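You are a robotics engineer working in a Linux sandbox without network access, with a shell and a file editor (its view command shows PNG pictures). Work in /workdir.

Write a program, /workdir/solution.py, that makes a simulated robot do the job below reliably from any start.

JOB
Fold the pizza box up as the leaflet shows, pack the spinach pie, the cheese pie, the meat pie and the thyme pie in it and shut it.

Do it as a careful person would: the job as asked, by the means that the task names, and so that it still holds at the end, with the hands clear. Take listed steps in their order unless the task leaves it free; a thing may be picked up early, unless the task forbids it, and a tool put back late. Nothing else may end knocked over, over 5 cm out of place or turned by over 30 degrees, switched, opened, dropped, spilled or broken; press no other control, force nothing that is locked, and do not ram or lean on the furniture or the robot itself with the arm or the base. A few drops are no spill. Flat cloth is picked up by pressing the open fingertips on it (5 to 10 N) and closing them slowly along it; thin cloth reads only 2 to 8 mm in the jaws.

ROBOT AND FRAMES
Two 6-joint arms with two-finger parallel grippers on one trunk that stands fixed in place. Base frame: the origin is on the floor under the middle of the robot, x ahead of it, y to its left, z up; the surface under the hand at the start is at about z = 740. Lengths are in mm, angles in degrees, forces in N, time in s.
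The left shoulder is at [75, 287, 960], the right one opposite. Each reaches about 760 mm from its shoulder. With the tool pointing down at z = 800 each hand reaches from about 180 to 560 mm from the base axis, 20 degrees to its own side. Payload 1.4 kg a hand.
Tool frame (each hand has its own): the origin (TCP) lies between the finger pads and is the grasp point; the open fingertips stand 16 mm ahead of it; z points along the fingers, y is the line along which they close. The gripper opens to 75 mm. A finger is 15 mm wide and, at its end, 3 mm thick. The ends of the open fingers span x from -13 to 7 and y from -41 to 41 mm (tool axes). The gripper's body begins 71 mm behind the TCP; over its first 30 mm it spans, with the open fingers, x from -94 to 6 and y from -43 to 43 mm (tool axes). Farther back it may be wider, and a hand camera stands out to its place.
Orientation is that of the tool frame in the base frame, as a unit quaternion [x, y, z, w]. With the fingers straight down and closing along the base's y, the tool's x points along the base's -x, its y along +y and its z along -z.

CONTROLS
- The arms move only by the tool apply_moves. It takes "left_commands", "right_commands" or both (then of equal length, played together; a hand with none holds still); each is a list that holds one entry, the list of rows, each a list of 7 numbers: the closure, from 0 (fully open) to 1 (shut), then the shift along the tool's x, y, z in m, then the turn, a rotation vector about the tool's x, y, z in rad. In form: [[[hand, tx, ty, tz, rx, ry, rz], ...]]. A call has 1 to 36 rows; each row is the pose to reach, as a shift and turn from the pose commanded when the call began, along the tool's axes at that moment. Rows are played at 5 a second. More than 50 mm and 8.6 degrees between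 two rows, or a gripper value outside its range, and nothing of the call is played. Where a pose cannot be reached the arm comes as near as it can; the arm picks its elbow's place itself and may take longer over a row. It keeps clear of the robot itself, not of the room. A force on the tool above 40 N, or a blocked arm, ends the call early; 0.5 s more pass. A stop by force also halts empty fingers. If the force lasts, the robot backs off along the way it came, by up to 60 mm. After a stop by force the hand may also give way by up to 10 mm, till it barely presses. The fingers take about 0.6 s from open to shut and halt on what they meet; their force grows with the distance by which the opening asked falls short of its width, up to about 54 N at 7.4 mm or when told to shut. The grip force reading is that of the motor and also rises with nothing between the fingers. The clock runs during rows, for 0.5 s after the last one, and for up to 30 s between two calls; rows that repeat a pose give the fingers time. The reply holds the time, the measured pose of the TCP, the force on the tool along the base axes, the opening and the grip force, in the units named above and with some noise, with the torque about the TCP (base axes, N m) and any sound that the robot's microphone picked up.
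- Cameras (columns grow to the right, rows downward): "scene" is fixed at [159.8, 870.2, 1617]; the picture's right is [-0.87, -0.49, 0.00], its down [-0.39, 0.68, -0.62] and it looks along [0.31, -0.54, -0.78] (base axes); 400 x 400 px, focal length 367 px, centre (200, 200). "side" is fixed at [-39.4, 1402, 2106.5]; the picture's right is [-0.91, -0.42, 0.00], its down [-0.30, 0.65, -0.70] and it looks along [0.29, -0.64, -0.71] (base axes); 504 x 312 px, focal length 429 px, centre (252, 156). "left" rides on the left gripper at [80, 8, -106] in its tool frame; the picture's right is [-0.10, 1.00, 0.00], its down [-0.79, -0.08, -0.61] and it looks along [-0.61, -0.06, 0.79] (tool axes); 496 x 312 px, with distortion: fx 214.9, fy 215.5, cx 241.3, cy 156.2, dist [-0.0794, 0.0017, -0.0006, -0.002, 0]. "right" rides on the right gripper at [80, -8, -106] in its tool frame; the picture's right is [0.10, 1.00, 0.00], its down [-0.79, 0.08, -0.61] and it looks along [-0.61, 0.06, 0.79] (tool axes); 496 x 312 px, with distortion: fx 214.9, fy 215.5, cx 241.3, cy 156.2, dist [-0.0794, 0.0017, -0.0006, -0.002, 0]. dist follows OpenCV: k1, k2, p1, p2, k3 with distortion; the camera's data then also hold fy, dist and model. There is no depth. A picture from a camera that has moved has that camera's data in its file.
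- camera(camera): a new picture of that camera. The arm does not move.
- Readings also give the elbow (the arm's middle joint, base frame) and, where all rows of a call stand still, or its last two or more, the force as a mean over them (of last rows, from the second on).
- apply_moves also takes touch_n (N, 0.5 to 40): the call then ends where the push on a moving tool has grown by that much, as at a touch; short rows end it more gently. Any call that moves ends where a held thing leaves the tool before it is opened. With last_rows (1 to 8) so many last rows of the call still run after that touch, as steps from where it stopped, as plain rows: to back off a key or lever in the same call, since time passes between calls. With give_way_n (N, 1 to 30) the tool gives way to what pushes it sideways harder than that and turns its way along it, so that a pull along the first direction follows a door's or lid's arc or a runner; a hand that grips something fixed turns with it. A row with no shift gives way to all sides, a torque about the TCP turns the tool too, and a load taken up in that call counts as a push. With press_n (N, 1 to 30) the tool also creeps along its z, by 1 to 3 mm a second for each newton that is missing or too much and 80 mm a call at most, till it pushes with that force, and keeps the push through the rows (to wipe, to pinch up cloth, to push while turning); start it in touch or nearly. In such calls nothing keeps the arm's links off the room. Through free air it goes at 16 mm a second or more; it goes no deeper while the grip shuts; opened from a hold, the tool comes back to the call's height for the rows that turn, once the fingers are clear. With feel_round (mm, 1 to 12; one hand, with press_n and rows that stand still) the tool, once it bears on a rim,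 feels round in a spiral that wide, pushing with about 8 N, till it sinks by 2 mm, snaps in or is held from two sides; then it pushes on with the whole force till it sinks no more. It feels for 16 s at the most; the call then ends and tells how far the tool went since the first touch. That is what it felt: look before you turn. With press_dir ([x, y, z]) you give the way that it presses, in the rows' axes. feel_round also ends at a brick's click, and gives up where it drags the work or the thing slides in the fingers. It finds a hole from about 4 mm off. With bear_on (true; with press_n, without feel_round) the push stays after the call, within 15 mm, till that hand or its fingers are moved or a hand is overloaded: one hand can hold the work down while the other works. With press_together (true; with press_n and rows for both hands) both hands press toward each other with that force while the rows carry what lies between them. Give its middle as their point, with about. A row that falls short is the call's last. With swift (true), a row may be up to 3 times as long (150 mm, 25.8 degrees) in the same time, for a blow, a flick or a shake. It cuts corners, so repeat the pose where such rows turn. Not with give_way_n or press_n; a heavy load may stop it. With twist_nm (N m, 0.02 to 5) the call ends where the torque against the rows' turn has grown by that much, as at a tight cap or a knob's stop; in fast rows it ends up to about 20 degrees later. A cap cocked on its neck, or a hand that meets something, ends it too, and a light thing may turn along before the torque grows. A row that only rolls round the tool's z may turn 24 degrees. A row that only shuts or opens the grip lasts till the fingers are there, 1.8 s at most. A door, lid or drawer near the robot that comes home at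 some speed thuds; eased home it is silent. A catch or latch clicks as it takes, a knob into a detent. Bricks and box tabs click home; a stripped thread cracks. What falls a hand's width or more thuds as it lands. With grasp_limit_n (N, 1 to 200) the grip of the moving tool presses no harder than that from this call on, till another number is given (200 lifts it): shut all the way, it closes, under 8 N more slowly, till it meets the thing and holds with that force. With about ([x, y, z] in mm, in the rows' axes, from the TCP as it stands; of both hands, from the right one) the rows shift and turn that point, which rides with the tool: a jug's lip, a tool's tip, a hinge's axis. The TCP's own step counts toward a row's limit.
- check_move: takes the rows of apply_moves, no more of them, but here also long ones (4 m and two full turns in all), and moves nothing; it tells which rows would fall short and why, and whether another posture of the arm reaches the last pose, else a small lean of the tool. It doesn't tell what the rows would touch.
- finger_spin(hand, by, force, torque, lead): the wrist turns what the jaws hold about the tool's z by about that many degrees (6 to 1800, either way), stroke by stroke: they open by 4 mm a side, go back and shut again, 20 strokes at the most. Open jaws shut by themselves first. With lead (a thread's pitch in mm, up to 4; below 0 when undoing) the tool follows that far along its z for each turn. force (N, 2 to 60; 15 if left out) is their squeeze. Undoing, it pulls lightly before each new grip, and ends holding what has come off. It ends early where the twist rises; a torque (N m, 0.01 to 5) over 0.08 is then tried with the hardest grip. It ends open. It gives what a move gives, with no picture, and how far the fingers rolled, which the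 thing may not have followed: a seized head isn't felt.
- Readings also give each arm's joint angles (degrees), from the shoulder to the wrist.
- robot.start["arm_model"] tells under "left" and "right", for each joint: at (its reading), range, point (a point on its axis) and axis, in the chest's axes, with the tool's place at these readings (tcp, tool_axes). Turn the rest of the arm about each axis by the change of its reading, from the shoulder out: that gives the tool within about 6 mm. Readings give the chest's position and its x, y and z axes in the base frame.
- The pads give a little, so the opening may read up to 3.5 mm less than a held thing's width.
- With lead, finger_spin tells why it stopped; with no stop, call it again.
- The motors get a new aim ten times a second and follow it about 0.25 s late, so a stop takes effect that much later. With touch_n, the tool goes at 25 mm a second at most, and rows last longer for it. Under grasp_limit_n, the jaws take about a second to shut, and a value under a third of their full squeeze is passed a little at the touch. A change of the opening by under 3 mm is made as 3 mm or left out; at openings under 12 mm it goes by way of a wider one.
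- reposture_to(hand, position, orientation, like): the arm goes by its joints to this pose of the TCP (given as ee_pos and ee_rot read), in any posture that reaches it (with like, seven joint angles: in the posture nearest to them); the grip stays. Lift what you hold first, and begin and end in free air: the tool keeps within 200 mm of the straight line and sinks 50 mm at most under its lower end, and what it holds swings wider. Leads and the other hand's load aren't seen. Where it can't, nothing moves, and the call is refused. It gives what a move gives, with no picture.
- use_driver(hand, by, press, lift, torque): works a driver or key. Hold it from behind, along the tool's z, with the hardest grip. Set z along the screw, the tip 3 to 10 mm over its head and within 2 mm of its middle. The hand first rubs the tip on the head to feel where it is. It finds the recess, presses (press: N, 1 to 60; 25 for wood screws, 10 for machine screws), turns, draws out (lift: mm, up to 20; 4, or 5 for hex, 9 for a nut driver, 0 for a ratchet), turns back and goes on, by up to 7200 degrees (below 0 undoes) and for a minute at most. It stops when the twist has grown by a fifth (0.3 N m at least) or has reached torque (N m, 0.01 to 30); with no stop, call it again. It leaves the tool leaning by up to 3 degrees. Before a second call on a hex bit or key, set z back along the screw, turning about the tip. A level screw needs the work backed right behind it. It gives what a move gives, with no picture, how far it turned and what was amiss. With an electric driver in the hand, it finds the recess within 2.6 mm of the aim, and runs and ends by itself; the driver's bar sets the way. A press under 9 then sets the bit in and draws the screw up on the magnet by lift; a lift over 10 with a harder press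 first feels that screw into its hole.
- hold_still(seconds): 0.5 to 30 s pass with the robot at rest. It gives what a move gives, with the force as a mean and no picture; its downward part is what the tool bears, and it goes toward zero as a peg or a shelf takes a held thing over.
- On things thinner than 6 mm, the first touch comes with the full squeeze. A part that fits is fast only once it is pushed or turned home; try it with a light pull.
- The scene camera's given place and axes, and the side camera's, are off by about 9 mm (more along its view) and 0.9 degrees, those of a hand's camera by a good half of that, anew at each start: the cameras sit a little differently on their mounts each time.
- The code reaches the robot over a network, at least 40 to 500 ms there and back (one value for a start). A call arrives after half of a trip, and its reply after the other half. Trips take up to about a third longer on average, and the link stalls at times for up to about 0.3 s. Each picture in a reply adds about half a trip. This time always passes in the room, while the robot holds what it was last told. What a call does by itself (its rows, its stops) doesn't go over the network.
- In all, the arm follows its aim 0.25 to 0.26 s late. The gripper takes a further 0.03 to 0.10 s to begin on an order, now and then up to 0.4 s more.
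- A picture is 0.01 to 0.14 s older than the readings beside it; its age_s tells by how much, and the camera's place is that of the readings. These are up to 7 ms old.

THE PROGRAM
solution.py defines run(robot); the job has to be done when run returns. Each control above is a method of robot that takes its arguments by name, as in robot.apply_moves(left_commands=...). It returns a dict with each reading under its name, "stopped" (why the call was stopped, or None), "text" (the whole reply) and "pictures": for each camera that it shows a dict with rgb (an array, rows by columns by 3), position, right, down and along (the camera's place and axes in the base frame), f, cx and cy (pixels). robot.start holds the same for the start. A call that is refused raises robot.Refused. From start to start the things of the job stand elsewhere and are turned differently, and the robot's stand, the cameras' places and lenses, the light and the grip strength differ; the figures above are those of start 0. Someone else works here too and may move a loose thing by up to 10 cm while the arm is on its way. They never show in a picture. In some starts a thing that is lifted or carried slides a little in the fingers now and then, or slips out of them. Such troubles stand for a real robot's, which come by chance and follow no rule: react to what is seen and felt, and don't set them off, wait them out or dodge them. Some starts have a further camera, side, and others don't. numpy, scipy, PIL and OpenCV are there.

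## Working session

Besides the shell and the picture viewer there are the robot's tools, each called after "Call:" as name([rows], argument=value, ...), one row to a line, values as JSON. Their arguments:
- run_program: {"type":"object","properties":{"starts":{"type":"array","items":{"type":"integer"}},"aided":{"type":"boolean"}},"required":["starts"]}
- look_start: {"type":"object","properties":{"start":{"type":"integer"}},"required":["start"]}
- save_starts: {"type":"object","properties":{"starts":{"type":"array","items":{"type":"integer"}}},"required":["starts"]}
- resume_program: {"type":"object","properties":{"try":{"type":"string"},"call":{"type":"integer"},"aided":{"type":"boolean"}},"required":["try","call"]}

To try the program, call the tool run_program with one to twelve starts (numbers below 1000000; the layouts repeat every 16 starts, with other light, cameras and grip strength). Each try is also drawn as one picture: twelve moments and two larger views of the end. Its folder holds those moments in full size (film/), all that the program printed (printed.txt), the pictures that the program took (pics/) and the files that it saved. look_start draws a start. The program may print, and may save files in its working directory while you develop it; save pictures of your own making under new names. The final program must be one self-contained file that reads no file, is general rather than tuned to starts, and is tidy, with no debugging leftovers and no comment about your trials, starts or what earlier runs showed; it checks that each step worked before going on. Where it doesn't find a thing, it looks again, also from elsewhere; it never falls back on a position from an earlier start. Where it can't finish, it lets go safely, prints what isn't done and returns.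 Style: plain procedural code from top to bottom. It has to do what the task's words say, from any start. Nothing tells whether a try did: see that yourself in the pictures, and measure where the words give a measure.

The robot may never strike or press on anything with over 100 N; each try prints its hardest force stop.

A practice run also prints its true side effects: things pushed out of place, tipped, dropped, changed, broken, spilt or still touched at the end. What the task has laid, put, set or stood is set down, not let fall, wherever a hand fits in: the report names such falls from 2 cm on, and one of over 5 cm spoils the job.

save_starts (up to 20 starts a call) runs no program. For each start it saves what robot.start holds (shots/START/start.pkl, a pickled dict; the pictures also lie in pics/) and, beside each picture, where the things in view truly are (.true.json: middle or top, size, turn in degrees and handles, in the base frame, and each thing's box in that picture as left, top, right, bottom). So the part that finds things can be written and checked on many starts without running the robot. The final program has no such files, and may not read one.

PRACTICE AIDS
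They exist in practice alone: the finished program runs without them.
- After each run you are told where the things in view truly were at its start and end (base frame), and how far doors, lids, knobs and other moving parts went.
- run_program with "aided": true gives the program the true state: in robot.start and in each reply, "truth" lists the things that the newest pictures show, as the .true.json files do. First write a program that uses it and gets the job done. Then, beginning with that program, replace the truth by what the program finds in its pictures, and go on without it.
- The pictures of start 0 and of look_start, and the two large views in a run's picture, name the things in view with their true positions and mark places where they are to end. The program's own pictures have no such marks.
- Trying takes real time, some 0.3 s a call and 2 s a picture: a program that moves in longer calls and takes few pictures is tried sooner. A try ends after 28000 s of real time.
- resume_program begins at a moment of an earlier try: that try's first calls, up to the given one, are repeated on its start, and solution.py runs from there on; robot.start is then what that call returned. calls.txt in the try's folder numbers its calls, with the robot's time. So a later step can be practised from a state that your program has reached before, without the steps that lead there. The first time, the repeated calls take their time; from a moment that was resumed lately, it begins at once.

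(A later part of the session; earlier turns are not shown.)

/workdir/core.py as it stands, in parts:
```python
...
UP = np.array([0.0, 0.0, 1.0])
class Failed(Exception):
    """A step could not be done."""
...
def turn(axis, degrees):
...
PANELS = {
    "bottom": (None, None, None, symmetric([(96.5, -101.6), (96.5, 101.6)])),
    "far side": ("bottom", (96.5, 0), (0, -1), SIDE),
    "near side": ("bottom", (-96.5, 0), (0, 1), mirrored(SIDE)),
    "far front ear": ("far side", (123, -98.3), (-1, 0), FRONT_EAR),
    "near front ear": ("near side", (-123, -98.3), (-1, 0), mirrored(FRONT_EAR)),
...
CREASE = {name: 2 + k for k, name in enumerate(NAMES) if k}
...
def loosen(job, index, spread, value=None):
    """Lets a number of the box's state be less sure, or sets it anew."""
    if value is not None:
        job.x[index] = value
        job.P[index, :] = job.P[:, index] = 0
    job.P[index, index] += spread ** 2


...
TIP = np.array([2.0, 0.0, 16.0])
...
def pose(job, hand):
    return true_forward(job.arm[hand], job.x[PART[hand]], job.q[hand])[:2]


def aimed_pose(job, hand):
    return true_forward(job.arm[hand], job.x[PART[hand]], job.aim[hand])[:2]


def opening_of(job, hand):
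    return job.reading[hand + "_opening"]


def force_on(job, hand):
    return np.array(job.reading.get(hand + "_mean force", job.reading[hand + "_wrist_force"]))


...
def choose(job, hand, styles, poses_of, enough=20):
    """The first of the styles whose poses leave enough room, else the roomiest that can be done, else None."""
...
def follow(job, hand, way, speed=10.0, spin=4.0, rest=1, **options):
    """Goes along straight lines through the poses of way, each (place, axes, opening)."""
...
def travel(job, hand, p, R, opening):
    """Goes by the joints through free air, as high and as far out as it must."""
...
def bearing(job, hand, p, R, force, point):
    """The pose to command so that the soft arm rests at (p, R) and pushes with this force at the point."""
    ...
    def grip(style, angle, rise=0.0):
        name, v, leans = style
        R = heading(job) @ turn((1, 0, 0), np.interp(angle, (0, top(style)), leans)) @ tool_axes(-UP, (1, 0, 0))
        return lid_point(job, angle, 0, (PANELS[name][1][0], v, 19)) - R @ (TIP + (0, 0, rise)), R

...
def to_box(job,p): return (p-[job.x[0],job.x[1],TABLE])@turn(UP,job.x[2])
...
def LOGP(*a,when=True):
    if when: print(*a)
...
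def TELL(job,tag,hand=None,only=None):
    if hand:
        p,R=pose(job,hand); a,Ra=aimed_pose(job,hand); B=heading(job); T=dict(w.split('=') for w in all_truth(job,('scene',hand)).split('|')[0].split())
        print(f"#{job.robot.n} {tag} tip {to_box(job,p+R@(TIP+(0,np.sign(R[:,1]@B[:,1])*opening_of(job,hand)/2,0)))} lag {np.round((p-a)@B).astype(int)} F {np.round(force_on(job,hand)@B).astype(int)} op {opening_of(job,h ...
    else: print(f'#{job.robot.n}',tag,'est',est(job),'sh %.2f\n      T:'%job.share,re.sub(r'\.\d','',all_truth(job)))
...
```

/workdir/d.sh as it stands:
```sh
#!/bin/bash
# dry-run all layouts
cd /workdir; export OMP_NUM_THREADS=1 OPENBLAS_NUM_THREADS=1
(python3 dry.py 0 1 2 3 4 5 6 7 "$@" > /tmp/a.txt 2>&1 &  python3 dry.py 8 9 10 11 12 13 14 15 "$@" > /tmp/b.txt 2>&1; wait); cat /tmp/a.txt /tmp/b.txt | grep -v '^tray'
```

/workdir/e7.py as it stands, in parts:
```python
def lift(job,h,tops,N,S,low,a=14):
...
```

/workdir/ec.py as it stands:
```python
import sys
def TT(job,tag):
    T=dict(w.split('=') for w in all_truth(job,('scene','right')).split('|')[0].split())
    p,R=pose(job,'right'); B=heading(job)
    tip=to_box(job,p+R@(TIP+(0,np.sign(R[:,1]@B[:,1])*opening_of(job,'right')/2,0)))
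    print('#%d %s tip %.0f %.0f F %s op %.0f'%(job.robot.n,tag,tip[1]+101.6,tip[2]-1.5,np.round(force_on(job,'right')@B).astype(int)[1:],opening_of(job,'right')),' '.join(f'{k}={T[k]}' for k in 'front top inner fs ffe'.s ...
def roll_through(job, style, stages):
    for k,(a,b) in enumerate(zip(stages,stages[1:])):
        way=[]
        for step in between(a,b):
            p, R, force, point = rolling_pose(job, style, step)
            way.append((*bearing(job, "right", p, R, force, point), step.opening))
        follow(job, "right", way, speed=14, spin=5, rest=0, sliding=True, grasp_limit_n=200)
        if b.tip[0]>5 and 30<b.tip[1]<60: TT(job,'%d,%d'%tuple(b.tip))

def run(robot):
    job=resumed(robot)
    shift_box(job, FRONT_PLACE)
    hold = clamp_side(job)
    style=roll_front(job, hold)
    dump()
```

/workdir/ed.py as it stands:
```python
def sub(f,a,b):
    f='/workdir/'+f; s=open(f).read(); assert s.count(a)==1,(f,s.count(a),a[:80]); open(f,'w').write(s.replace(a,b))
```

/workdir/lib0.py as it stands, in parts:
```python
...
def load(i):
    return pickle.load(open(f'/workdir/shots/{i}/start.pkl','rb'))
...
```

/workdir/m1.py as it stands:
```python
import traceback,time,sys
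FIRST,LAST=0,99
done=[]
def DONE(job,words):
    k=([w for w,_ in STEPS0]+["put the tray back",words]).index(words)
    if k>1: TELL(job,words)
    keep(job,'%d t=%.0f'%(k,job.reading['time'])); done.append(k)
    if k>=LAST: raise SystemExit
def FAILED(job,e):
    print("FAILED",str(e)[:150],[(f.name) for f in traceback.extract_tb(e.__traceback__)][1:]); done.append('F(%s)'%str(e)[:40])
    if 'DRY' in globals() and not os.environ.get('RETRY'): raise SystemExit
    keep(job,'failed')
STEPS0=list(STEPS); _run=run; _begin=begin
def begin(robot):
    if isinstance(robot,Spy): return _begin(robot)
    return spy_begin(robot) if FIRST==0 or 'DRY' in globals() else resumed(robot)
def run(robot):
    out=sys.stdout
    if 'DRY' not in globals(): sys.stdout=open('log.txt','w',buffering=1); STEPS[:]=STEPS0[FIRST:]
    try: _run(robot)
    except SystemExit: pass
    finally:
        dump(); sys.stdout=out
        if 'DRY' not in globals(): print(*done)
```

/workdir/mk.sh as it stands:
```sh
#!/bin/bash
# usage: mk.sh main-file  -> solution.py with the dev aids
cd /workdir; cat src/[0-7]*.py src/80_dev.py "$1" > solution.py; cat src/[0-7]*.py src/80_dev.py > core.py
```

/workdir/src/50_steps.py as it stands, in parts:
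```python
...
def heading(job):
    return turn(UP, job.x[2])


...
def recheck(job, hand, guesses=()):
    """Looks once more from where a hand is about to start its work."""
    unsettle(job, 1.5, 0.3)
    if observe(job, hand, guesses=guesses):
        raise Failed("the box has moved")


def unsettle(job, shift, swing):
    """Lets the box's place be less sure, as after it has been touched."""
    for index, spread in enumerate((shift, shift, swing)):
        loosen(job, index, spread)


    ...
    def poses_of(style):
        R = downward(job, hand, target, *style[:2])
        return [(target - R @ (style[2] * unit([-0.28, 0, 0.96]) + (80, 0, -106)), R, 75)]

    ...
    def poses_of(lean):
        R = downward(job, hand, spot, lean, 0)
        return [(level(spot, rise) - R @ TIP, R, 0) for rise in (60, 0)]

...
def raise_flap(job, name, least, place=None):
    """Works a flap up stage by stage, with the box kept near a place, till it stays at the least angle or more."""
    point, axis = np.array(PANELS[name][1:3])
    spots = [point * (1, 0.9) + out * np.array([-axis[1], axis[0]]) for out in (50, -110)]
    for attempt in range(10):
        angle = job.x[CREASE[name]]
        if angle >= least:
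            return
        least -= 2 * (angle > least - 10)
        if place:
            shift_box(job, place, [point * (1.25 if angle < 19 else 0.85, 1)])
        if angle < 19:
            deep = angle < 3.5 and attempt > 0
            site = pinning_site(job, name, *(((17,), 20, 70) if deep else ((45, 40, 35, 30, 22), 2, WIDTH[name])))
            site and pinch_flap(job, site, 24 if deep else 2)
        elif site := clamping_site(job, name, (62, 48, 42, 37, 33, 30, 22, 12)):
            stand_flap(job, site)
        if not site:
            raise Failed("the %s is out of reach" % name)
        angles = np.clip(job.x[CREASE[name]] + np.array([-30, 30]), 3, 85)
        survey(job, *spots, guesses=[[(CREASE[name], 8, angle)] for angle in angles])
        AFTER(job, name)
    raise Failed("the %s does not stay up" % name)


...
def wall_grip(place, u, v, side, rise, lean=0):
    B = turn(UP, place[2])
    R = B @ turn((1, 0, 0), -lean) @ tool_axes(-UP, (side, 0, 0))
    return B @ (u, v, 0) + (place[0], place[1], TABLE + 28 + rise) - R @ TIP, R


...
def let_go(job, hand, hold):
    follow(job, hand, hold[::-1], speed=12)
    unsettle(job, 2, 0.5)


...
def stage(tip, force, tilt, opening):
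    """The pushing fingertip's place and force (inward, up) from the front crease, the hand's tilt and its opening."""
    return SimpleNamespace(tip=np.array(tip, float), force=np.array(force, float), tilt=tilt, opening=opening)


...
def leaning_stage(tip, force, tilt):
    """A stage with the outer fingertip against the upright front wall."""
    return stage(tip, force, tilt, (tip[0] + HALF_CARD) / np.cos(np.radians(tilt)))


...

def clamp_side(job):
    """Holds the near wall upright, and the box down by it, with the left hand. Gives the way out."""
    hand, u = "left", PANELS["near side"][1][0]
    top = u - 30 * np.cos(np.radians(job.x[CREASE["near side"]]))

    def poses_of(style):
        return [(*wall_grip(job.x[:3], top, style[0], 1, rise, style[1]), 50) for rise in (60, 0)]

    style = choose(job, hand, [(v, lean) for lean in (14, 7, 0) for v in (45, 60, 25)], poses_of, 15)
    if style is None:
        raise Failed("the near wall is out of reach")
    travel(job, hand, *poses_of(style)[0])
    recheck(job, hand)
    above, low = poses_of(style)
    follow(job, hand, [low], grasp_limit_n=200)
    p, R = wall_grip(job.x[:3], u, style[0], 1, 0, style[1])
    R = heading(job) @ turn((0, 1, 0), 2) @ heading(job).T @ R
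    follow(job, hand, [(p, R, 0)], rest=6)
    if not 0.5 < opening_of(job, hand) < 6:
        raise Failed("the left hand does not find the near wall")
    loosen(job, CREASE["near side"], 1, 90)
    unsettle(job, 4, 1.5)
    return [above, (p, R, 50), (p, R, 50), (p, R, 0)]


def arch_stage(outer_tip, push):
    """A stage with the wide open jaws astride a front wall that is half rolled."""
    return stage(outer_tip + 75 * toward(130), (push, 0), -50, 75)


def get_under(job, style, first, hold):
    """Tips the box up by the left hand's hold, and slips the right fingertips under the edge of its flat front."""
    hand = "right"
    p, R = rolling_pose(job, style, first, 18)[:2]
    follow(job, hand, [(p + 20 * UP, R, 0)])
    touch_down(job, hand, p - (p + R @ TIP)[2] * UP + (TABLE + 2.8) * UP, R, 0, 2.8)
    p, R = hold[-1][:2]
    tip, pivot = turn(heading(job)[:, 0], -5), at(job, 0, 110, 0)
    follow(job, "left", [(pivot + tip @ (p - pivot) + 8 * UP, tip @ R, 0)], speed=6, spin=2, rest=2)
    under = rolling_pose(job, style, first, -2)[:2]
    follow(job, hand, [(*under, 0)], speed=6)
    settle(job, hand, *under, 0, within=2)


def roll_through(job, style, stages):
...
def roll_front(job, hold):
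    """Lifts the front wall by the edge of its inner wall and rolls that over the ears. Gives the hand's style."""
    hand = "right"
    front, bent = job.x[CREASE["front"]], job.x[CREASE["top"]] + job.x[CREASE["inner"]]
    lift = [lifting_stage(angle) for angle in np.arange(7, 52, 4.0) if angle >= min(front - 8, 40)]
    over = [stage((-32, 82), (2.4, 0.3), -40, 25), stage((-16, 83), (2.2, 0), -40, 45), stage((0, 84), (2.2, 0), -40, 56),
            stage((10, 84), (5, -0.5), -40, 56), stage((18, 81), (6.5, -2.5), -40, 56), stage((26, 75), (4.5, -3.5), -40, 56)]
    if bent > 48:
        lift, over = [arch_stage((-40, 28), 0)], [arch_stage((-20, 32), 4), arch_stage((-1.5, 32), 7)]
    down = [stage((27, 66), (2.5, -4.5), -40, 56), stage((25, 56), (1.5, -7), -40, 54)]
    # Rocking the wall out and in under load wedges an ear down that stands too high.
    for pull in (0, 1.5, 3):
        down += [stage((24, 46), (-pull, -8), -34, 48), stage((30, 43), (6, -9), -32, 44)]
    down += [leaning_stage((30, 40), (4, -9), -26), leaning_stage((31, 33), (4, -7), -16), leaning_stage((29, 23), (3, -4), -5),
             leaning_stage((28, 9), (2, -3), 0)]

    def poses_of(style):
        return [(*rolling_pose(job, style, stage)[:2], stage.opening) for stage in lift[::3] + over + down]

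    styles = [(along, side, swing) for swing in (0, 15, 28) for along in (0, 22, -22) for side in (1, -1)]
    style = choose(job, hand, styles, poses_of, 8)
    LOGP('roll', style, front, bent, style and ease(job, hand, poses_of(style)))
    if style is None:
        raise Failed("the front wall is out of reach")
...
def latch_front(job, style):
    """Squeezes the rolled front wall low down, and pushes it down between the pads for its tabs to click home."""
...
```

Call:
resume_program(try="063_start48", call=474, aided=true)

```text
start 48: the program ran to its end; ended at 747 s after 127 calls; force stops 0; side effects: pie sheet was pushed out of place; pie box front is still touched; pie box inner is still touched; pie box left side is still touched; picture: runs/066_start48/film.png
truly, at the start (base frame, mm): pizza box middle [440.0, 317.0, 741.0], turned 1.0 degrees; spinach pie middle [497.0, -156.0, 754.0], turned -17.0 degrees; pizza box inside top [440.0, 318.0, 743.0], turned 1.0 degrees; cheese pie middle [600.0, -104.0, 753.0], turned 155.0 degrees; meat pie middle [568.0, -188.0, 753.0], turned -26.0 degrees; thyme pie middle [527.0, -76.0, 753.0], turned -13.0 degrees; pizza box left front ear middle [319.0, 187.0, 741.0], turned to -0.0 degrees (shut 90.0, open 0.0); pizza box inner wall middle [443.0, 129.0, 741.0], turned to 0.0 degrees (shut 90.0, open 0.0); pizza box wall top middle [443.0, 159.0, 741.0], turned to -0.0 degrees (shut 90.0, open 0.0); pizza box front wall middle [442.0, 188.0, 741.0], turned to -0.0 degrees (shut 90.0, open 0.0); pizza box left side middle [317.0, 315.0, 741.0], turned to 0.0 degrees (shut 90.0, open 0.0); red tin middle [510.0, -680.0, 760.0], turned -96.0 degrees; pizza box right front ear middle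 [565.0, 191.0, 741.0], turned to -0.0 degrees (shut 90.0, open 0.0); pizza box right side middle [563.0, 319.0, 741.0], turned to 0.0 degrees (shut 90.0, open 0.0); pizza box left back ear middle [315.0, 442.0, 741.0], turned to 0.0 degrees (shut 90.0, open 0.0); green tin middle [400.0, -850.0, 760.0], turned -87.0 degrees
truly, at the end (base frame, mm): pizza box middle [385.0, 127.0, 741.0], turned 6.0 degrees; spinach pie middle [492.0, -266.0, 754.0], turned -17.0 degrees; pizza box inside top [385.0, 129.0, 743.0], turned 6.0 degrees; cheese pie middle [596.0, -216.0, 753.0], turned 155.0 degrees; meat pie middle [564.0, -299.0, 753.0], turned -26.0 degrees; thyme pie middle [524.0, -188.0, 753.0], turned -13.0 degrees; pizza box inner wall middle [394.0, 45.0, 771.0], turned to 53.6 degrees (shut 90.0, open 0.0); pizza box front wall middle [396.0, 26.0, 768.0], turned to 88.7 degrees (shut 90.0, open 0.0); pizza box wall top middle [395.0, 28.0, 794.0], turned to 97.2 degrees (shut 90.0, open 0.0); pizza box left side middle [289.0, 117.0, 768.0], turned to 91.5 degrees (shut 90.0, open 0.0); pizza box left back ear middle [308.0, 220.0, 767.0], turned to 86.2 degrees (shut 90.0, open 0.0); pizza box right front ear middle [462.0, 37.0, 768.0], turned to 89.5 degrees (shut 90.0, open 0.0); pizza box left front ear middle [329.0, 22.0, 767.0], turned to 89.6 degrees (shut 90.0, open 0.0); pizza box right side middle [481.0, 138.0, 768.0], turned to 90.0 degrees (shut 90.0, open 0.0); pizza box back wall middle [371.0, 255.0, 742.0], turned to 0.0 degrees (shut 90.0, open 0.0); pizza box right back ear middle [441.0, 234.0, 768.0], turned to 85.9 degrees (shut 90.0, open 0.0)
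truly, parts that move: pizza box left front ear turns from 90 (shut) to 0 (open) degrees: -0 at the start, -0 to 90.1 on the way, 89.6 at the end; pizza box inner wall turns from 90 (shut) to 0 (open) degrees: 0 at the start, 0 to 53.6 on the way, 53.6 at the end; pizza box wall top turns from 90 (shut) to 0 (open) degrees: -0 at the start, -0.3 to 97.2 on the way, 97.2 at the end; pizza box front wall turns from 90 (shut) to 0 (open) degrees: -0 at the start, -0 to 90.5 on the way, 88.7 at the end; pizza box left side turns from 90 (shut) to 0 (open) degrees: 0 at the start, 0 to 92 on the way, 91.5 at the end; pizza box right front ear turns from 90 (shut) to 0 (open) degrees: -0 at the start, -0 to 90.1 on the way, 89.5 at the end; pizza box right side turns from 90 (shut) to 0 (open) degrees: 0 at the start, 0 to 90 on the way, 90 at the end; pizza box left back ear turns from 90 (shut) to 0 (open) degrees: 0 at the start, 0 to 86.3 on the way, 86.2 at the end
state /workdir/runs/063_start48/state_474.pkl
shift ('near side', 40, 1) [385. 120.   6.] [385.5 122.5   6.1]
roll (0, -1, 0) -0.03213127279971365 -0.1580390325024057 12.233938299689491
   touch -1.9
#563 25,56 tip 29 63 F [1 7] op 54 front=90.4 top=59.6 inner=11.2 fs=87.9 ffe=90.0
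#567 24,46 tip 28 53 F [0 7] op 48 front=88.5 top=77.0 inner=16.9 fs=88.3 ffe=89.5
#571 30,43 tip 33 53 F [-4  8] op 45 front=88.3 top=77.5 inner=17.0 fs=88.3 ffe=89.5
#575 24,46 tip 30 52 F [1 9] op 49 front=88.2 top=77.3 inner=17.8 fs=88.3 ffe=89.5
#579 30,43 tip 35 52 F [-4  8] op 43 front=88.3 top=77.2 inner=17.9 fs=88.3 ffe=89.5
#583 24,46 tip 31 47 F [5 6] op 47 front=88.1 top=78.3 inner=26.5 fs=88.3 ffe=89.4
#587 30,43 tip 37 46 F [-1  5] op 44 front=87.9 top=79.0 inner=29.3 fs=88.3 ffe=89.4
#591 30,40 tip 31 36 F [-2  4] op 35 front=87.8 top=94.8 inner=32.1 fs=89.7 ffe=89.7
#595 31,33 tip 34 26 F [-2  3] op 34 front=88.3 top=96.9 inner=42.3 fs=90.0 ffe=89.5
   #597 row 2 (right hand): the held thing left the tool
== kept 601 down
```

```bash
cd /workdir && cat > ed1.py <<'EOF'
from ed import sub
f='src/50_steps.py'
sub(f,'''    down = [stage((27, 66), (2.5, -4.5), -40, 56), stage((25, 56), (1.5, -7), -40, 54)]
    # Rocking the wall out and in under load wedges an ear down that stands too high.
    for pull in (0, 1.5, 3):
        down += [stage((24, 46), (-pull, -8), -34, 48), stage((30, 43), (6, -9), -32, 44)]
    down += [leaning_stage((30, 40), (4, -9), -26), leaning_stage((31, 33), (4, -7), -16), leaning_stage((29, 23), (3, -4), -5),
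             leaning_stage((28, 9), (2, -3), 0)]
''','''    # The wall is let lean out while its top bends, or an ear that stands high would lock under that.
    down = [stage((27, 66), (1.5, -4.5), -40, 56), stage((24, 58), (-1.5, -6), -40, 54), stage((23, 52), (-1.5, -6.5), -38, 52),
            stage((23, 46), (-1, -7.5), -36, 48),
            leaning_stage((30, 40), (4, -9), -26), leaning_stage((31, 33), (4, -7), -16), leaning_stage((29, 23), (3, -4), -5),
            leaning_stage((28, 9), (2, -3), 0)]
''')
EOF
python3 ed1.py && sed -i 's/30<b.tip\[1\]<60/30<b.tip[1]<70/' ec.py && ./mk.sh ec.py
```

```text
(no output)
```

Call:
resume_program(try="063_start48", call=474, aided=true)

```text
start 48: the program ran to its end; ended at 735 s after 111 calls; force stops 0; side effects: pie sheet was pushed out of place; pie box front is still touched; pie box inner is still touched; pie box left side is still touched; picture: runs/067_start48/film.png
truly, at the start (base frame, mm): pizza box middle [440.0, 317.0, 741.0], turned 1.0 degrees; spinach pie middle [497.0, -156.0, 754.0], turned -17.0 degrees; pizza box inside top [440.0, 318.0, 743.0], turned 1.0 degrees; cheese pie middle [600.0, -104.0, 753.0], turned 155.0 degrees; meat pie middle [568.0, -188.0, 753.0], turned -26.0 degrees; thyme pie middle [527.0, -76.0, 753.0], turned -13.0 degrees; pizza box left front ear middle [319.0, 187.0, 741.0], turned to -0.0 degrees (shut 90.0, open 0.0); pizza box inner wall middle [443.0, 129.0, 741.0], turned to 0.0 degrees (shut 90.0, open 0.0); pizza box wall top middle [443.0, 159.0, 741.0], turned to -0.0 degrees (shut 90.0, open 0.0); pizza box front wall middle [442.0, 188.0, 741.0], turned to -0.0 degrees (shut 90.0, open 0.0); pizza box left side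 middle [317.0, 315.0, 741.0], turned to 0.0 degrees (shut 90.0, open 0.0); red tin middle [510.0, -680.0, 760.0], turned -96.0 degrees; pizza box right front ear middle [565.0, 191.0, 741.0], turned to -0.0 degrees (shut 90.0, open 0.0); pizza box right side middle [563.0, 319.0, 741.0], turned to 0.0 degrees (shut 90.0, open 0.0); pizza box left back ear middle [315.0, 442.0, 741.0], turned to 0.0 degrees (shut 90.0, open 0.0); green tin middle [400.0, -850.0, 760.0], turned -87.0 degrees
truly, at the end (base frame, mm): pizza box middle [384.0, 127.0, 741.0], turned 6.0 degrees; spinach pie middle [492.0, -266.0, 754.0], turned -17.0 degrees; pizza box inside top [384.0, 129.0, 743.0], turned 6.0 degrees; cheese pie middle [596.0, -216.0, 753.0], turned 155.0 degrees; meat pie middle [564.0, -299.0, 753.0], turned -26.0 degrees; thyme pie middle [524.0, -188.0, 753.0], turned -13.0 degrees; pizza box inner wall middle [392.0, 48.0, 772.0], turned to 47.5 degrees (shut 90.0, open 0.0); pizza box wall top middle [394.0, 30.0, 794.0], turned to 96.9 degrees (shut 90.0, open 0.0); pizza box front wall middle [395.0, 26.0, 768.0], turned to 90.3 degrees (shut 90.0, open 0.0); pizza box left side middle [289.0, 117.0, 768.0], turned to 91.5 degrees (shut 90.0, open 0.0); pizza box right front ear middle [461.0, 37.0, 768.0], turned to 89.8 degrees (shut 90.0, open 0.0); pizza box left back ear middle [307.0, 220.0, 767.0], turned to 86.1 degrees (shut 90.0, open 0.0); pizza box left front ear middle [328.0, 22.0, 767.0], turned to 89.8 degrees (shut 90.0, open 0.0); pizza box right side middle [480.0, 138.0, 768.0], turned to 90.0 degrees (shut 90.0, open 0.0); pizza box back wall middle [370.0, 255.0, 741.0], turned to 0.1 degrees (shut 90.0, open 0.0); pizza box right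 back ear middle [440.0, 234.0, 768.0], turned to 85.8 degrees (shut 90.0, open 0.0)
truly, parts that move: pizza box left front ear turns from 90 (shut) to 0 (open) degrees: -0 at the start, -0 to 90.1 on the way, 89.8 at the end; pizza box inner wall turns from 90 (shut) to 0 (open) degrees: 0 at the start, 0 to 47.6 on the way, 47.5 at the end; pizza box wall top turns from 90 (shut) to 0 (open) degrees: -0 at the start, -0.3 to 96.9 on the way, 96.9 at the end; pizza box front wall turns from 90 (shut) to 0 (open) degrees: -0 at the start, -0 to 90.5 on the way, 90.3 at the end; pizza box left side turns from 90 (shut) to 0 (open) degrees: 0 at the start, 0 to 92 on the way, 91.5 at the end; pizza box right front ear turns from 90 (shut) to 0 (open) degrees: -0 at the start, -0 to 90.1 on the way, 89.8 at the end; pizza box right side turns from 90 (shut) to 0 (open) degrees: 0 at the start, 0 to 90 on the way, 90 at the end; pizza box left back ear turns from 90 (shut) to 0 (open) degrees: 0 at the start, 0 to 86.3 on the way, 86.1 at the end
state /workdir/runs/063_start48/state_474.pkl
shift ('near side', 40, 1) [385. 120.   6.] [385.3 123.    6.2]
roll (0, -1, 0) -0.027672560321663466 -0.15218318250843818 12.23385550949444
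   touch -1.8
#561 27,66 tip 28 77 F [-1  6] op 57 front=90.5 top=37.1 inner=12.6 fs=87.9 ffe=90.0
#565 24,58 tip 25 66 F [1 6] op 54 front=90.5 top=51.3 inner=10.8 fs=87.8 ffe=90.0
#569 23,52 tip 24 59 F [1 7] op 52 front=90.4 top=65.2 inner=10.7 fs=88.1 ffe=89.9
#573 23,46 tip 25 57 F [0 8] op 49 front=89.9 top=69.7 inner=12.8 fs=88.3 ffe=89.6
#577 30,40 tip 29 51 F [-6 11] op 35 front=89.5 top=73.6 inner=24.3 fs=88.4 ffe=89.6
#581 31,33 tip 33 41 F [-2  6] op 34 front=89.9 top=80.1 inner=39.5 fs=88.7 ffe=90.0
== kept 585 down
```

```bash
cd /workdir && cat > ed1.py <<'EOF'
from ed import sub
f='src/50_steps.py'
sub(f,'''    # The wall is let lean out while its top bends, or an ear that stands high would lock under that.
    down = [stage((27, 66), (1.5, -4.5), -40, 56), stage((24, 58), (-1.5, -6), -40, 54), stage((23, 52), (-1.5, -6.5), -38, 52),
            stage((23, 46), (-1, -7.5), -36, 48),
            leaning_stage((30, 40), (4, -9), -26), leaning_stage((31, 33), (4, -7), -16), leaning_stage((29, 23), (3, -4), -5),
''','''    # The top is pressed hard close to its crease, or an ear that stands high would lock under it.
    down = [stage((27, 66), (1.5, -4.5), -40, 56), stage((22, 62), (-1, -6.5), -34, 56), stage((18, 58), (-2, -11), -26, 56),
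            stage((17, 54), (-1, -20), -18, 56), stage((18, 50), (0, -22), -18, 54), stage((22, 45), (1.5, -14), -22, 48),
            leaning_stage((29, 40), (4, -9), -24), leaning_stage((31, 33), (4, -7), -16), leaning_stage((29, 23), (3, -4), -5),
''')
EOF
python3 ed1.py && sed -i 's/30<b.tip\[1\]<70/30<b.tip[1]<65/' ec.py && ./mk.sh ec.py
```

```text
(no output)
```

Call:
resume_program(try="063_start48", call=474, aided=true)

```text
start 48: the program ran to its end; ended at 739 s after 117 calls; force stops 0; side effects: pie sheet was pushed out of place; pie box inner is still touched; pie box left side is still touched; picture: runs/068_start48/film.png
truly, at the start (base frame, mm): pizza box middle [440.0, 317.0, 741.0], turned 1.0 degrees; spinach pie middle [497.0, -156.0, 754.0], turned -17.0 degrees; pizza box inside top [440.0, 318.0, 743.0], turned 1.0 degrees; cheese pie middle [600.0, -104.0, 753.0], turned 155.0 degrees; meat pie middle [568.0, -188.0, 753.0], turned -26.0 degrees; thyme pie middle [527.0, -76.0, 753.0], turned -13.0 degrees; pizza box left front ear middle [319.0, 187.0, 741.0], turned to -0.0 degrees (shut 90.0, open 0.0); pizza box inner wall middle [443.0, 129.0, 741.0], turned to 0.0 degrees (shut 90.0, open 0.0); pizza box wall top middle [443.0, 159.0, 741.0], turned to -0.0 degrees (shut 90.0, open 0.0); pizza box front wall middle [442.0, 188.0, 741.0], turned to -0.0 degrees (shut 90.0, open 0.0); pizza box left side middle [317.0, 315.0, 741.0], turned to 0.0 degrees (shut 90.0, open 0.0); red tin middle [510.0, -680.0, 760.0], turned -96.0 degrees; pizza box right front ear middle [565.0, 191.0, 741.0], turned to -0.0 degrees (shut 90.0, open 0.0); pizza box right side middle [563.0, 319.0, 741.0], turned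 to 0.0 degrees (shut 90.0, open 0.0); pizza box left back ear middle [315.0, 442.0, 741.0], turned to 0.0 degrees (shut 90.0, open 0.0); green tin middle [400.0, -850.0, 760.0], turned -87.0 degrees
truly, at the end (base frame, mm): pizza box middle [384.0, 128.0, 741.0], turned 6.0 degrees; spinach pie middle [492.0, -266.0, 754.0], turned -17.0 degrees; pizza box inside top [383.0, 130.0, 743.0], turned 6.0 degrees; cheese pie middle [596.0, -216.0, 753.0], turned 155.0 degrees; meat pie middle [564.0, -299.0, 753.0], turned -26.0 degrees; thyme pie middle [524.0, -188.0, 753.0], turned -13.0 degrees; pizza box wall top middle [394.0, 28.0, 795.0], turned to 81.6 degrees (shut 90.0, open 0.0); pizza box inner wall middle [391.0, 57.0, 795.0], turned to 12.9 degrees (shut 90.0, open 0.0); pizza box front wall middle [395.0, 26.0, 768.0], turned to 86.5 degrees (shut 90.0, open 0.0); pizza box left side middle [289.0, 118.0, 768.0], turned to 92.0 degrees (shut 90.0, open 0.0); pizza box left back ear middle [307.0, 221.0, 767.0], turned to 86.2 degrees (shut 90.0, open 0.0); pizza box right front ear middle [462.0, 38.0, 769.0], turned to 89.3 degrees (shut 90.0, open 0.0); pizza box left front ear middle [328.0, 23.0, 767.0], turned to 90.0 degrees (shut 90.0, open 0.0); pizza box back wall middle [370.0, 256.0, 741.0], turned to 0.1 degrees (shut 90.0, open 0.0); pizza box right side middle [480.0, 139.0, 768.0], turned to 88.2 degrees (shut 90.0, open 0.0); pizza box right back ear middle [440.0, 235.0, 769.0], turned to 85.9 degrees (shut 90.0, open 0.0)
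truly, parts that move: pizza box left front ear turns from 90 (shut) to 0 (open) degrees: -0 at the start, -0 to 90 on the way, 90 at the end; pizza box inner wall turns from 90 (shut) to 0 (open) degrees: 0 at the start, 0 to 12.9 on the way, 12.9 at the end; pizza box wall top turns from 90 (shut) to 0 (open) degrees: -0 at the start, -0.3 to 82.3 on the way, 81.6 at the end; pizza box front wall turns from 90 (shut) to 0 (open) degrees: -0 at the start, -0.1 to 90.5 on the way, 86.5 at the end; pizza box left side turns from 90 (shut) to 0 (open) degrees: 0 at the start, 0 to 92 on the way, 92 at the end; pizza box right front ear turns from 90 (shut) to 0 (open) degrees: -0 at the start, -0 to 90.1 on the way, 89.3 at the end; pizza box right side turns from 90 (shut) to 0 (open) degrees: 0 at the start, 0 to 88.9 on the way, 88.2 at the end; pizza box left back ear turns from 90 (shut) to 0 (open) degrees: 0 at the start, 0 to 86.3 on the way, 86.2 at the end
state /workdir/runs/063_start48/state_474.pkl
shift ('near side', 40, 1) [385. 120.   6.] [384.9 123.7   6.3]
roll (0, -1, 0) -0.030266316476297798 -0.15911524205887936 12.233745611918145
   touch -1.9
#563 22,62 tip 25 68 F [1 7] op 57 front=90.4 top=50.0 inner=10.8 fs=87.9 ffe=89.9
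#567 18,58 tip 16 53 F [ 1 10] op 57 front=86.2 top=82.3 inner=10.8 fs=88.2 ffe=89.3
#571 17,54 tip 16 51 F [ 1 19] op 57 front=86.2 top=82.0 inner=12.3 fs=88.2 ffe=89.3
#575 18,50 tip 18 50 F [-2 21] op 54 front=86.3 top=82.0 inner=12.5 fs=88.2 ffe=89.3
#579 22,45 tip 19 52 F [-2 15] op 48 front=86.4 top=81.8 inner=12.4 fs=88.2 ffe=89.3
#583 29,40 tip 21 53 F [-5 11] op 34 front=86.4 top=82.0 inner=11.7 fs=88.2 ffe=89.3
#587 31,33 tip 25 53 F [-7 12] op 34 front=86.5 top=82.0 inner=11.8 fs=88.2 ffe=89.3
== kept 591 down
```

```bash
cd /workdir && cat > ed1.py <<'EOF'
from ed import sub
f='src/50_steps.py'
sub(f,'''    # The top is pressed hard close to its crease, or an ear that stands high would lock under it.
    down = [stage((27, 66), (1.5, -4.5), -40, 56), stage((22, 62), (-1, -6.5), -34, 56), stage((18, 58), (-2, -11), -26, 56),
            stage((17, 54), (-1, -20), -18, 56), stage((18, 50), (0, -22), -18, 54), stage((22, 45), (1.5, -14), -22, 48),
            leaning_stage((29, 40), (4, -9), -24), leaning_stage((31, 33), (4, -7), -16), leaning_stage((29, 23), (3, -4), -5),
''','''    down = [stage((27, 66), (2.5, -4.5), -40, 56), stage((26, 58), (1.5, -6.5), -40, 54), stage((25, 46), (1.5, -9), -36, 48),
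            leaning_stage((30, 40), (4, -9), -26), leaning_stage((31, 33), (4, -7), -16), leaning_stage((29, 23), (3, -4), -5),
''')
sub(f,'''def clamp_side(job):
    """Holds the near wall upright, and the box down by it, with the left hand. Gives the way out."""
    hand, u = "left", PANELS["near side"][1][0]
    top = u - 30 * np.cos(np.radians(job.x[CREASE["near side"]]))
''','''def clamp_side(job, name, inward=2):
    """Holds a side wall a little past upright with the left hand. Gives the way out."""
    hand, u = "left", PANELS[name][1][0]
    top = u + np.sign(u) * 30 * np.cos(np.radians(job.x[CREASE[name]]))
''')
sub(f,'''        raise Failed("the near wall is out of reach")
    travel(job, hand, *poses_of(style)[0])
    recheck(job, hand)
''','''        raise Failed("the %s is out of reach" % name)
    travel(job, hand, *poses_of(style)[0])
    if job.x[CREASE["front"]] < 80:
        recheck(job, hand)
''')
sub(f,'''    R = heading(job) @ turn((0, 1, 0), 2) @ heading(job).T @ R''','''    R = turn(heading(job)[:, 1], -inward * np.sign(u)) @ R''')
sub(f,'''        raise Failed("the left hand does not find the near wall")
    loosen(job, CREASE["near side"], 1, 90)
    unsettle(job, 4, 1.5)
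    return [above, (p, R, 50), (p, R, 50), (p, R, 0)]
''','''        raise Failed("the left hand does not find the %s" % name)
    loosen(job, CREASE[name], 1, 90)
    unsettle(job, 4, 1.5)
    return [above, (p, R, 50), (p, R, 50), (p, R, 0)]


def weigh_down(job, hold):
    """Presses the box onto the table by the wall that the left hand holds."""
    p, R = hold[-1][:2]
    follow(job, "left", [(p, R, 0), (*bearing(job, "left", p, R, -24 * UP, p + R @ TIP), 0)], speed=6, spin=2, rest=2)


def square_far_side(job, hold):
    """Sets the far wall upright again, which the front wall has pushed out by its ear, while the right hand pins the box."""
    for name, angle in (("front", 90), ("top", 55), ("inner", 12), ("near side", 87)):
        loosen(job, CREASE[name], 3, angle)
    let_go(job, "left", hold)
    TELL(job, 'let go', 'right', 'front top inner ns fs nfe')
    let_go(job, "left", clamp_side(job, "far side", 3.5))
    TELL(job, 'squared', 'right', 'front top inner ns fs')
    hold[:] = clamp_side(job, "near side")
    weigh_down(job, hold)
    TELL(job, 'again', 'right', 'front top inner ns fs nfe')
''')
sub(f,'''    p, R = hold[-1][:2]
    follow(job, "left", [(p, R, 0), (*bearing(job, "left", p, R, -24 * UP, p + R @ TIP), 0)], speed=6, spin=2, rest=2)
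    roll_through(job, style, lift[:1] + lift + over)
    roll_through(job, style, over[-1:] + down)
''','''    weigh_down(job, hold)
    roll_through(job, style, lift[:1] + lift + over + down[:2])
    square_far_side(job, hold)
    roll_through(job, style, down[1:])
''')
sub('src/70_job.py','hold = clamp_side(job)','hold = clamp_side(job, "near side")')
sub('ec.py','hold = clamp_side(job)','hold = clamp_side(job, "near side")')
sub('ec.py','''    style=roll_front(job, hold)
''','''    style=roll_front(job, hold)
    latch_front(job, style)
''')
EOF
python3 ed1.py && sed -i 's/30<b.tip\[1\]<65/30<b.tip[1]<50/' ec.py && ./mk.sh m1.py && ./d.sh | cut -c1-150 && ./mk.sh ec.py
```

```text
0 ok 1013s/8c; 1 ok 1136s/10c; 2 ok 1137s/10c; 3 ok 1118s/10c; 4 ok 999s/7c; 5 ok 1010s/11c; 6 ok 1062s/8c; 7 ok 1034s/7c; 8 ok 1054s/8c; 9 ok 996s/7c
```

```bash
cd /workdir && cat /tmp/a.txt /tmp/b.txt | grep -v '^tray' | cut -c1-400
```

```text
0 ok 1013s/8c; 1 ok 1136s/10c; 2 ok 1137s/10c; 3 ok 1118s/10c; 4 ok 999s/7c; 5 ok 1010s/11c; 6 ok 1062s/8c; 7 ok 1034s/7c; 8 ok 1054s/8c; 9 ok 996s/7c; 10 ok 1076s/9c; 11 ok 1093s/9c; 12 ok 1013s/7c; 13 ok 1112s/10c; 14 ok 1077s/9c; 15 ok 1108s/9c; 
```

Call:
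resume_program(try="063_start48", call=474, aided=true)

```text
start 48: the program ran to its end; ended at 829 s after 179 calls; force stops 0; side effects: pie sheet was pushed out of place; pie box left side is still touched; picture: runs/069_start48/film.png
truly, at the start (base frame, mm): pizza box middle [440.0, 317.0, 741.0], turned 1.0 degrees; spinach pie middle [497.0, -156.0, 754.0], turned -17.0 degrees; pizza box inside top [440.0, 318.0, 743.0], turned 1.0 degrees; cheese pie middle [600.0, -104.0, 753.0], turned 155.0 degrees; meat pie middle [568.0, -188.0, 753.0], turned -26.0 degrees; thyme pie middle [527.0, -76.0, 753.0], turned -13.0 degrees; pizza box left front ear middle [319.0, 187.0, 741.0], turned to -0.0 degrees (shut 90.0, open 0.0); pizza box inner wall middle [443.0, 129.0, 741.0], turned to 0.0 degrees (shut 90.0, open 0.0); pizza box wall top middle [443.0, 159.0, 741.0], turned to -0.0 degrees (shut 90.0, open 0.0); pizza box front wall middle [442.0, 188.0, 741.0], turned to -0.0 degrees (shut 90.0, open 0.0); pizza box left side middle [317.0, 315.0, 741.0], turned to 0.0 degrees (shut 90.0, open 0.0); red tin middle [510.0, -680.0, 760.0], turned -96.0 degrees; pizza box right front ear middle [565.0, 191.0, 741.0], turned to -0.0 degrees (shut 90.0, open 0.0); pizza box right side middle [563.0, 319.0, 741.0], turned to 0.0 degrees (shut 90.0, open 0.0); pizza box left back ear middle [315.0, 442.0, 741.0], turned to 0.0 degrees (shut 90.0, open 0.0); green tin middle [400.0, -850.0, 760.0], turned -87.0 degrees
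truly, at the end (base frame, mm): pizza box middle [381.0, 129.0, 742.0], turned 7.0 degrees; spinach pie middle [492.0, -266.0, 754.0], turned -17.0 degrees; pizza box inside top [381.0, 131.0, 743.0], turned 7.0 degrees; cheese pie middle [596.0, -216.0, 753.0], turned 155.0 degrees; meat pie middle [564.0, -299.0, 753.0], turned -26.0 degrees; thyme pie middle [524.0, -188.0, 753.0], turned -13.0 degrees; pizza box wall top middle [393.0, 31.0, 795.0], turned to 80.4 degrees (shut 90.0, open 0.0); pizza box inner wall middle [392.0, 35.0, 770.0], turned to 98.7 degrees (shut 90.0, open 0.0); pizza box front wall middle [393.0, 28.0, 768.0], turned to 89.6 degrees (shut 90.0, open 0.0); pizza box left side middle [286.0, 118.0, 768.0], turned to 91.5 degrees (shut 90.0, open 0.0); pizza box left back ear middle [303.0, 221.0, 767.0], turned to 86.1 degrees (shut 90.0, open 0.0); pizza box left front ear middle [327.0, 23.0, 767.0], turned to 89.6 degrees (shut 90.0, open 0.0); pizza box right front ear middle [460.0, 39.0, 768.0], turned to 89.6 degrees (shut 90.0, open 0.0); pizza box back wall middle [366.0, 256.0, 742.0], turned to 0.0 degrees (shut 90.0, open 0.0); pizza box right side middle [477.0, 140.0, 768.0], turned to 89.7 degrees (shut 90.0, open 0.0); pizza box right back ear middle [436.0, 237.0, 768.0], turned to 85.8 degrees (shut 90.0, open 0.0)
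truly, parts that move: pizza box left front ear turns from 90 (shut) to 0 (open) degrees: -0 at the start, -0 to 90.6 on the way, 89.6 at the end; pizza box inner wall turns from 90 (shut) to 0 (open) degrees: 0 at the start, 0 to 110.4 on the way, 98.7 at the end; pizza box wall top turns from 90 (shut) to 0 (open) degrees: -0 at the start, -0.3 to 98.5 on the way, 80.4 at the end; pizza box front wall turns from 90 (shut) to 0 (open) degrees: -0 at the start, -0.1 to 90.5 on the way, 89.6 at the end; pizza box left side turns from 90 (shut) to 0 (open) degrees: 0 at the start, 0 to 92 on the way, 91.5 at the end; pizza box right front ear turns from 90 (shut) to 0 (open) degrees: -0 at the start, -0 to 90.3 on the way, 89.6 at the end; pizza box right side turns from 90 (shut) to 0 (open) degrees: 0 at the start, 0 to 91.9 on the way, 89.7 at the end; pizza box left back ear turns from 90 (shut) to 0 (open) degrees: 0 at the start, 0 to 86.3 on the way, 86.1 at the end
state /workdir/runs/063_start48/state_474.pkl
shift ('near side', 40, 1) [385. 120.   6.] [385.2 123.4   6.4]
roll (0, -1, 0) -0.027908370014710596 -0.15401617615961594 12.233693585941289
   touch -1.8
#565 let go tip [  1.5 -71.7  65.6] lag [ 9 16 32] F [0 0 5] op 54.0 T: front=90 top=59 inner=11 ns=88 fs=88 nfe=90
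#575 squared tip [  1.4 -72.3  64.5] lag [ 9 16 31] F [-1  0  5] op 54.0 T: front=90 top=63 inner=11 ns=88 fs=90
#585 again tip [  1.2 -72.8  63.1] lag [ 9 15 29] F [0 1 5] op 54.0 T: front=90 top=67 inner=9 ns=92 fs=90 nfe=90
#589 25,46 tip 27 53 F [-2  9] op 48 front=85.2 top=82.5 inner=12.4 fs=89.3 ffe=89.3
#593 30,40 tip 28 53 F [-6 10] op 36 front=85.6 top=82.0 inner=13.3 fs=89.3 ffe=89.3
#597 31,33 tip 30 53 F [-7 12] op 35 front=86.2 top=81.6 inner=13.2 fs=89.3 ffe=89.4
== kept 601 down
   #609 row 5 (right hand): the held thing left the tool
#617 squeezed tip [  3.  -92.1  10.2] lag [ 1 -1  0] F [1 0 0] op 8.4 T: front=90 top=70 inner=110
#623 pushed tip [ -3.3 -91.5   3.4] lag [53 41 76] F [ 3  0 25] op 8.9 T: front=90 top=71 inner=109
#629 squeezed tip [  1.8 -91.5   9.2] lag [5 0 6] F [-1 -2  1] op 8.4 T: front=90 top=71 inner=109
#635 pushed tip [ -4.5 -90.9   1.1] lag [53 41 74] F [ 5  0 27] op 8.9 T: front=90 top=79 inner=102
   #637  heard: click, click
#641 squeezed tip [  1.  -90.9   6.7] lag [5 0 6] F [ 0 -2  3] op 8.4 T: front=90 top=80 inner=100
#647 pushed tip [ -6.5 -90.9  -3.9] lag [52 41 72] F [ 5  0 27] op 8.9 T: front=90 top=80 inner=100
```

```bash
cd /workdir && cat > t_clamp.py <<'EOF'
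import pickle,glob,sys
from core import *
for d in sorted(glob.glob('runs/063_*'))+sorted(glob.glob('runs/06[4-9]_*'))+sorted(glob.glob('runs/058_*')):
    out=[]
    for f in sorted(glob.glob(d+'/state_*.pkl'),key=lambda f:int(f.split('_')[-1][:-4])):
        job=SimpleNamespace(**pickle.load(open(f,'rb')))
        if job.grip['left']!=0 or job.grip['right']==75: continue
        p,R=pose(job,'left'); a,Ra=aimed_pose(job,'left'); B=heading(job)
        y=R[:,1]@B; ya=Ra[:,1]@B
        out.append('#%d tilt %.1f aim %.1f yaw %.1f u %.1f F %s T %s op %.1f'%(job.n,np.degrees(np.arcsin(-y[2])),np.degrees(np.arcsin(-ya[2])),np.degrees(np.arcsin(y[1])),to_box(job,p)[0],np.round(force_on(job,'left')@B),np.round(np.array(job.reading['left_wrist_torque'])@B,2)[1],job.reading['left_opening']))
        break
    print(d[5:],*out)
EOF
python3 t_clamp.py
```

```text
063_start48 #529 tilt 2.9 aim 2.9 yaw -0.4 u -97.3 F [-0.  0.  1.] T -0.28 op 2.2
063_start49 #626 tilt 1.8 aim 1.8 yaw -0.3 u -96.7 F [ 1. -0.  1.] T -0.01 op 2.1
063_start51 #492 tilt 2.3 aim 8.1 yaw -0.3 u -99.3 F [-1.  1. 22.] T -0.1 op 2.1
063_start52 #393 tilt 2.2 aim 7.7 yaw -0.1 u -96.3 F [-1.  1. 23.] T -0.32 op 2.1
063_start53 #463 tilt 1.9 aim 1.9 yaw 0.4 u -98.3 F [-0.  0.  1.] T -0.08 op 2.0
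063_start54 #599 tilt 2.2 aim 8.0 yaw 0.0 u -95.2 F [-1.  0. 24.] T -0.4 op 2.0
063_start55 #467 tilt 1.8 aim 1.9 yaw 0.4 u -94.2 F [ 0. -1.  1.] T -0.1 op 2.2
063_start57 #412 tilt 2.1 aim 2.2 yaw 0.1 u -96.7 F [-1.  1.  0.] T -0.21 op 2.0
063_start59 #581 tilt 2.0 aim 7.8 yaw -0.3 u -98.5 F [-1.  1. 24.] T 0.02 op 2.2
063_start60 #458 tilt 2.1 aim 2.2 yaw -0.2 u -96.2 F [-0.  1.  0.] T -0.14 op 2.2
063_start62 #543 tilt 2.1 aim 7.8 yaw -0.3 u -98.1 F [-0.  0. 22.] T 0.01 op 2.1
063_start63 #556 tilt 1.9 aim 1.9 yaw 0.1 u -96.6 F [ 0.  0. -0.] T -0.04 op 2.1
064_start57 #436 tilt 2.1 aim 7.8 yaw 0.1 u -96.0 F [ 1.  1. 24.] T -0.15 op 2.0
065_start48 #553 tilt 3.3 aim 7.8 yaw -0.4 u -98.6 F [-1.  2. 24.] T -0.3 op 2.2
066_start48 #601 tilt 2.8 aim 2.9 yaw -0.4 u -96.9 F [-1.  1.  1.] T -0.32 op 2.2
067_start48 #585 tilt 3.2 aim 7.8 yaw -0.4 u -98.9 F [-2.  2. 25.] T -0.44 op 2.2
068_start48 #591 tilt 3.1 aim 7.7 yaw -0.4 u -98.3 F [-0.  1. 23.] T -0.15 op 2.2
069_start48 #601 tilt 3.1 aim 7.7 yaw -0.1 u -101.4 F [-0.  1. 23.] T -0.38 op 2.2
058_start32 #521 tilt 1.5 aim 1.6 yaw -0.1 u -95.2 F [-1.  0.  0.] T -0.03 op 2.2
058_start33 #585 tilt 2.1 aim 7.6 yaw -0.1 u -98.8 F [-0.  1. 22.] T 0.02 op 2.0
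058_start34 #650 tilt 1.4 aim 1.4 yaw -0.1 u -97.1 F [-0. -0.  1.] T -0.06 op 2.3
058_start35
058_start36 #450 tilt 2.0 aim 2.0 yaw -0.3 u -99.0 F [-0.  0.  0.] T -0.1 op 2.3
058_start37 #415 tilt 1.0 aim 0.0 yaw -0.8 u -98.4 F [ 0. -0.  0.] T -0.04 op 2.4
058_start38 #576 tilt 2.0 aim 2.0 yaw -0.1 u -94.0 F [-1.  0. -0.] T -0.15 op 2.1
058_start40 #584 tilt 1.6 aim 1.7 yaw 0.5 u -97.1 F [-0.  2.  1.] T 0.03 op 2.1
058_start42 #490 tilt 2.1 aim 7.8 yaw 0.2 u -96.7 F [-1.  1. 22.] T -0.14 op 1.9
058_start43 #646 tilt 1.4 aim 7.7 yaw -0.2 u -97.8 F [-1.  1. 23.] T -0.0 op 2.1
058_start46 #595 tilt 1.5 aim 1.5 yaw -0.1 u -96.5 F [ 0.  0. -1.] T -0.01 op 2.3
058_start47
```

```bash
cd /workdir && cp src/50_steps.py bak/50_steps_swap.py && cat > ed1.py <<'EOF'
from ed import sub
import re
f='src/50_steps.py'
s=open(f).read()
a=s.index('def clamp_side('); b=s.index('def arch_stage(')
s=s[:a]+'''def clamp_side(job):
    """Holds the near wall upright with the left hand. Gives the way out."""
    hand, u = "left", PANELS["near side"][1][0]
    top = u - 30 * np.cos(np.radians(job.x[CREASE["near side"]]))

    def poses_of(style):
        return [(*wall_grip(job.x[:3], top, style[0], 1, rise, style[1]), 50) for rise in (60, 0)]

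    style = choose(job, hand, [(v, lean) for lean in (14, 7, 0) for v in (45, 60, 25)], poses_of, 15)
    if style is None:
        raise Failed("the near wall is out of reach")
    travel(job, hand, *poses_of(style)[0])
    recheck(job, hand)
    above, low = poses_of(style)
    follow(job, hand, [low], grasp_limit_n=200)
    p, R = wall_grip(job.x[:3], u, style[0], 1, 0, style[1])
    follow(job, hand, [(p, R, 0)], rest=6)
    if not 0.5 < opening_of(job, hand) < 6:
        raise Failed("the left hand does not find the near wall")
    loosen(job, CREASE["near side"], 1, 90)
    unsettle(job, 4, 1.5)
    return [above, (p, R, 50), (p, R, 50), (p, R, 0)]


def weigh_down(job, hold):
    """Presses the box onto the table by the wall in the left hand. That has to stay plumb:
    leaning in it would catch the inner wall's edge, and leaning out it would lift its ear."""
    hand, (p, R, _) = "left", hold[-1]
    follow(job, hand, [(p, R, 0), (*bearing(job, hand, p, R, -24 * UP, p + R @ TIP), 0)], speed=6, spin=2, rest=2)
    for _ in range(3):
        inward = np.degrees(np.arcsin(-pose(job, hand)[1][2, 1])) - 0.2
        LOGP('   plumb %.1f' % inward)
        if abs(inward) < 0.5:
            break
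        aim, axes = aimed_pose(job, hand)
        follow(job, hand, [(aim, turn(heading(job)[:, 1], -1.2 * inward) @ axes, 0)])


'''+s[b:]
open(f,'w').write(s)
sub(f,'''    roll_through(job, style, lift[:1] + lift + over + down[:2])
    square_far_side(job, hold)
    roll_through(job, style, down[1:])
''','''    roll_through(job, style, lift[:1] + lift + over)
    roll_through(job, style, over[-1:] + down)
''')
sub(f,'''stage((26, 58), (1.5, -6.5), -40, 54), stage((25, 46), (1.5, -9), -36, 48),''','''stage((26, 56), (2, -7), -40, 54), stage((26, 46), (2.5, -9), -36, 48),''')
sub('src/70_job.py','clamp_side(job, "near side")','clamp_side(job)')
sub('ec.py','clamp_side(job, "near side")','clamp_side(job)')
sub('ec.py','front top inner fs ffe','front top inner ns fs')
EOF
python3 ed1.py && sed -i 's/30<b.tip\[1\]<50/30<b.tip[1]<60/' ec.py && ./mk.sh ec.py
```

```text
(no output)
```

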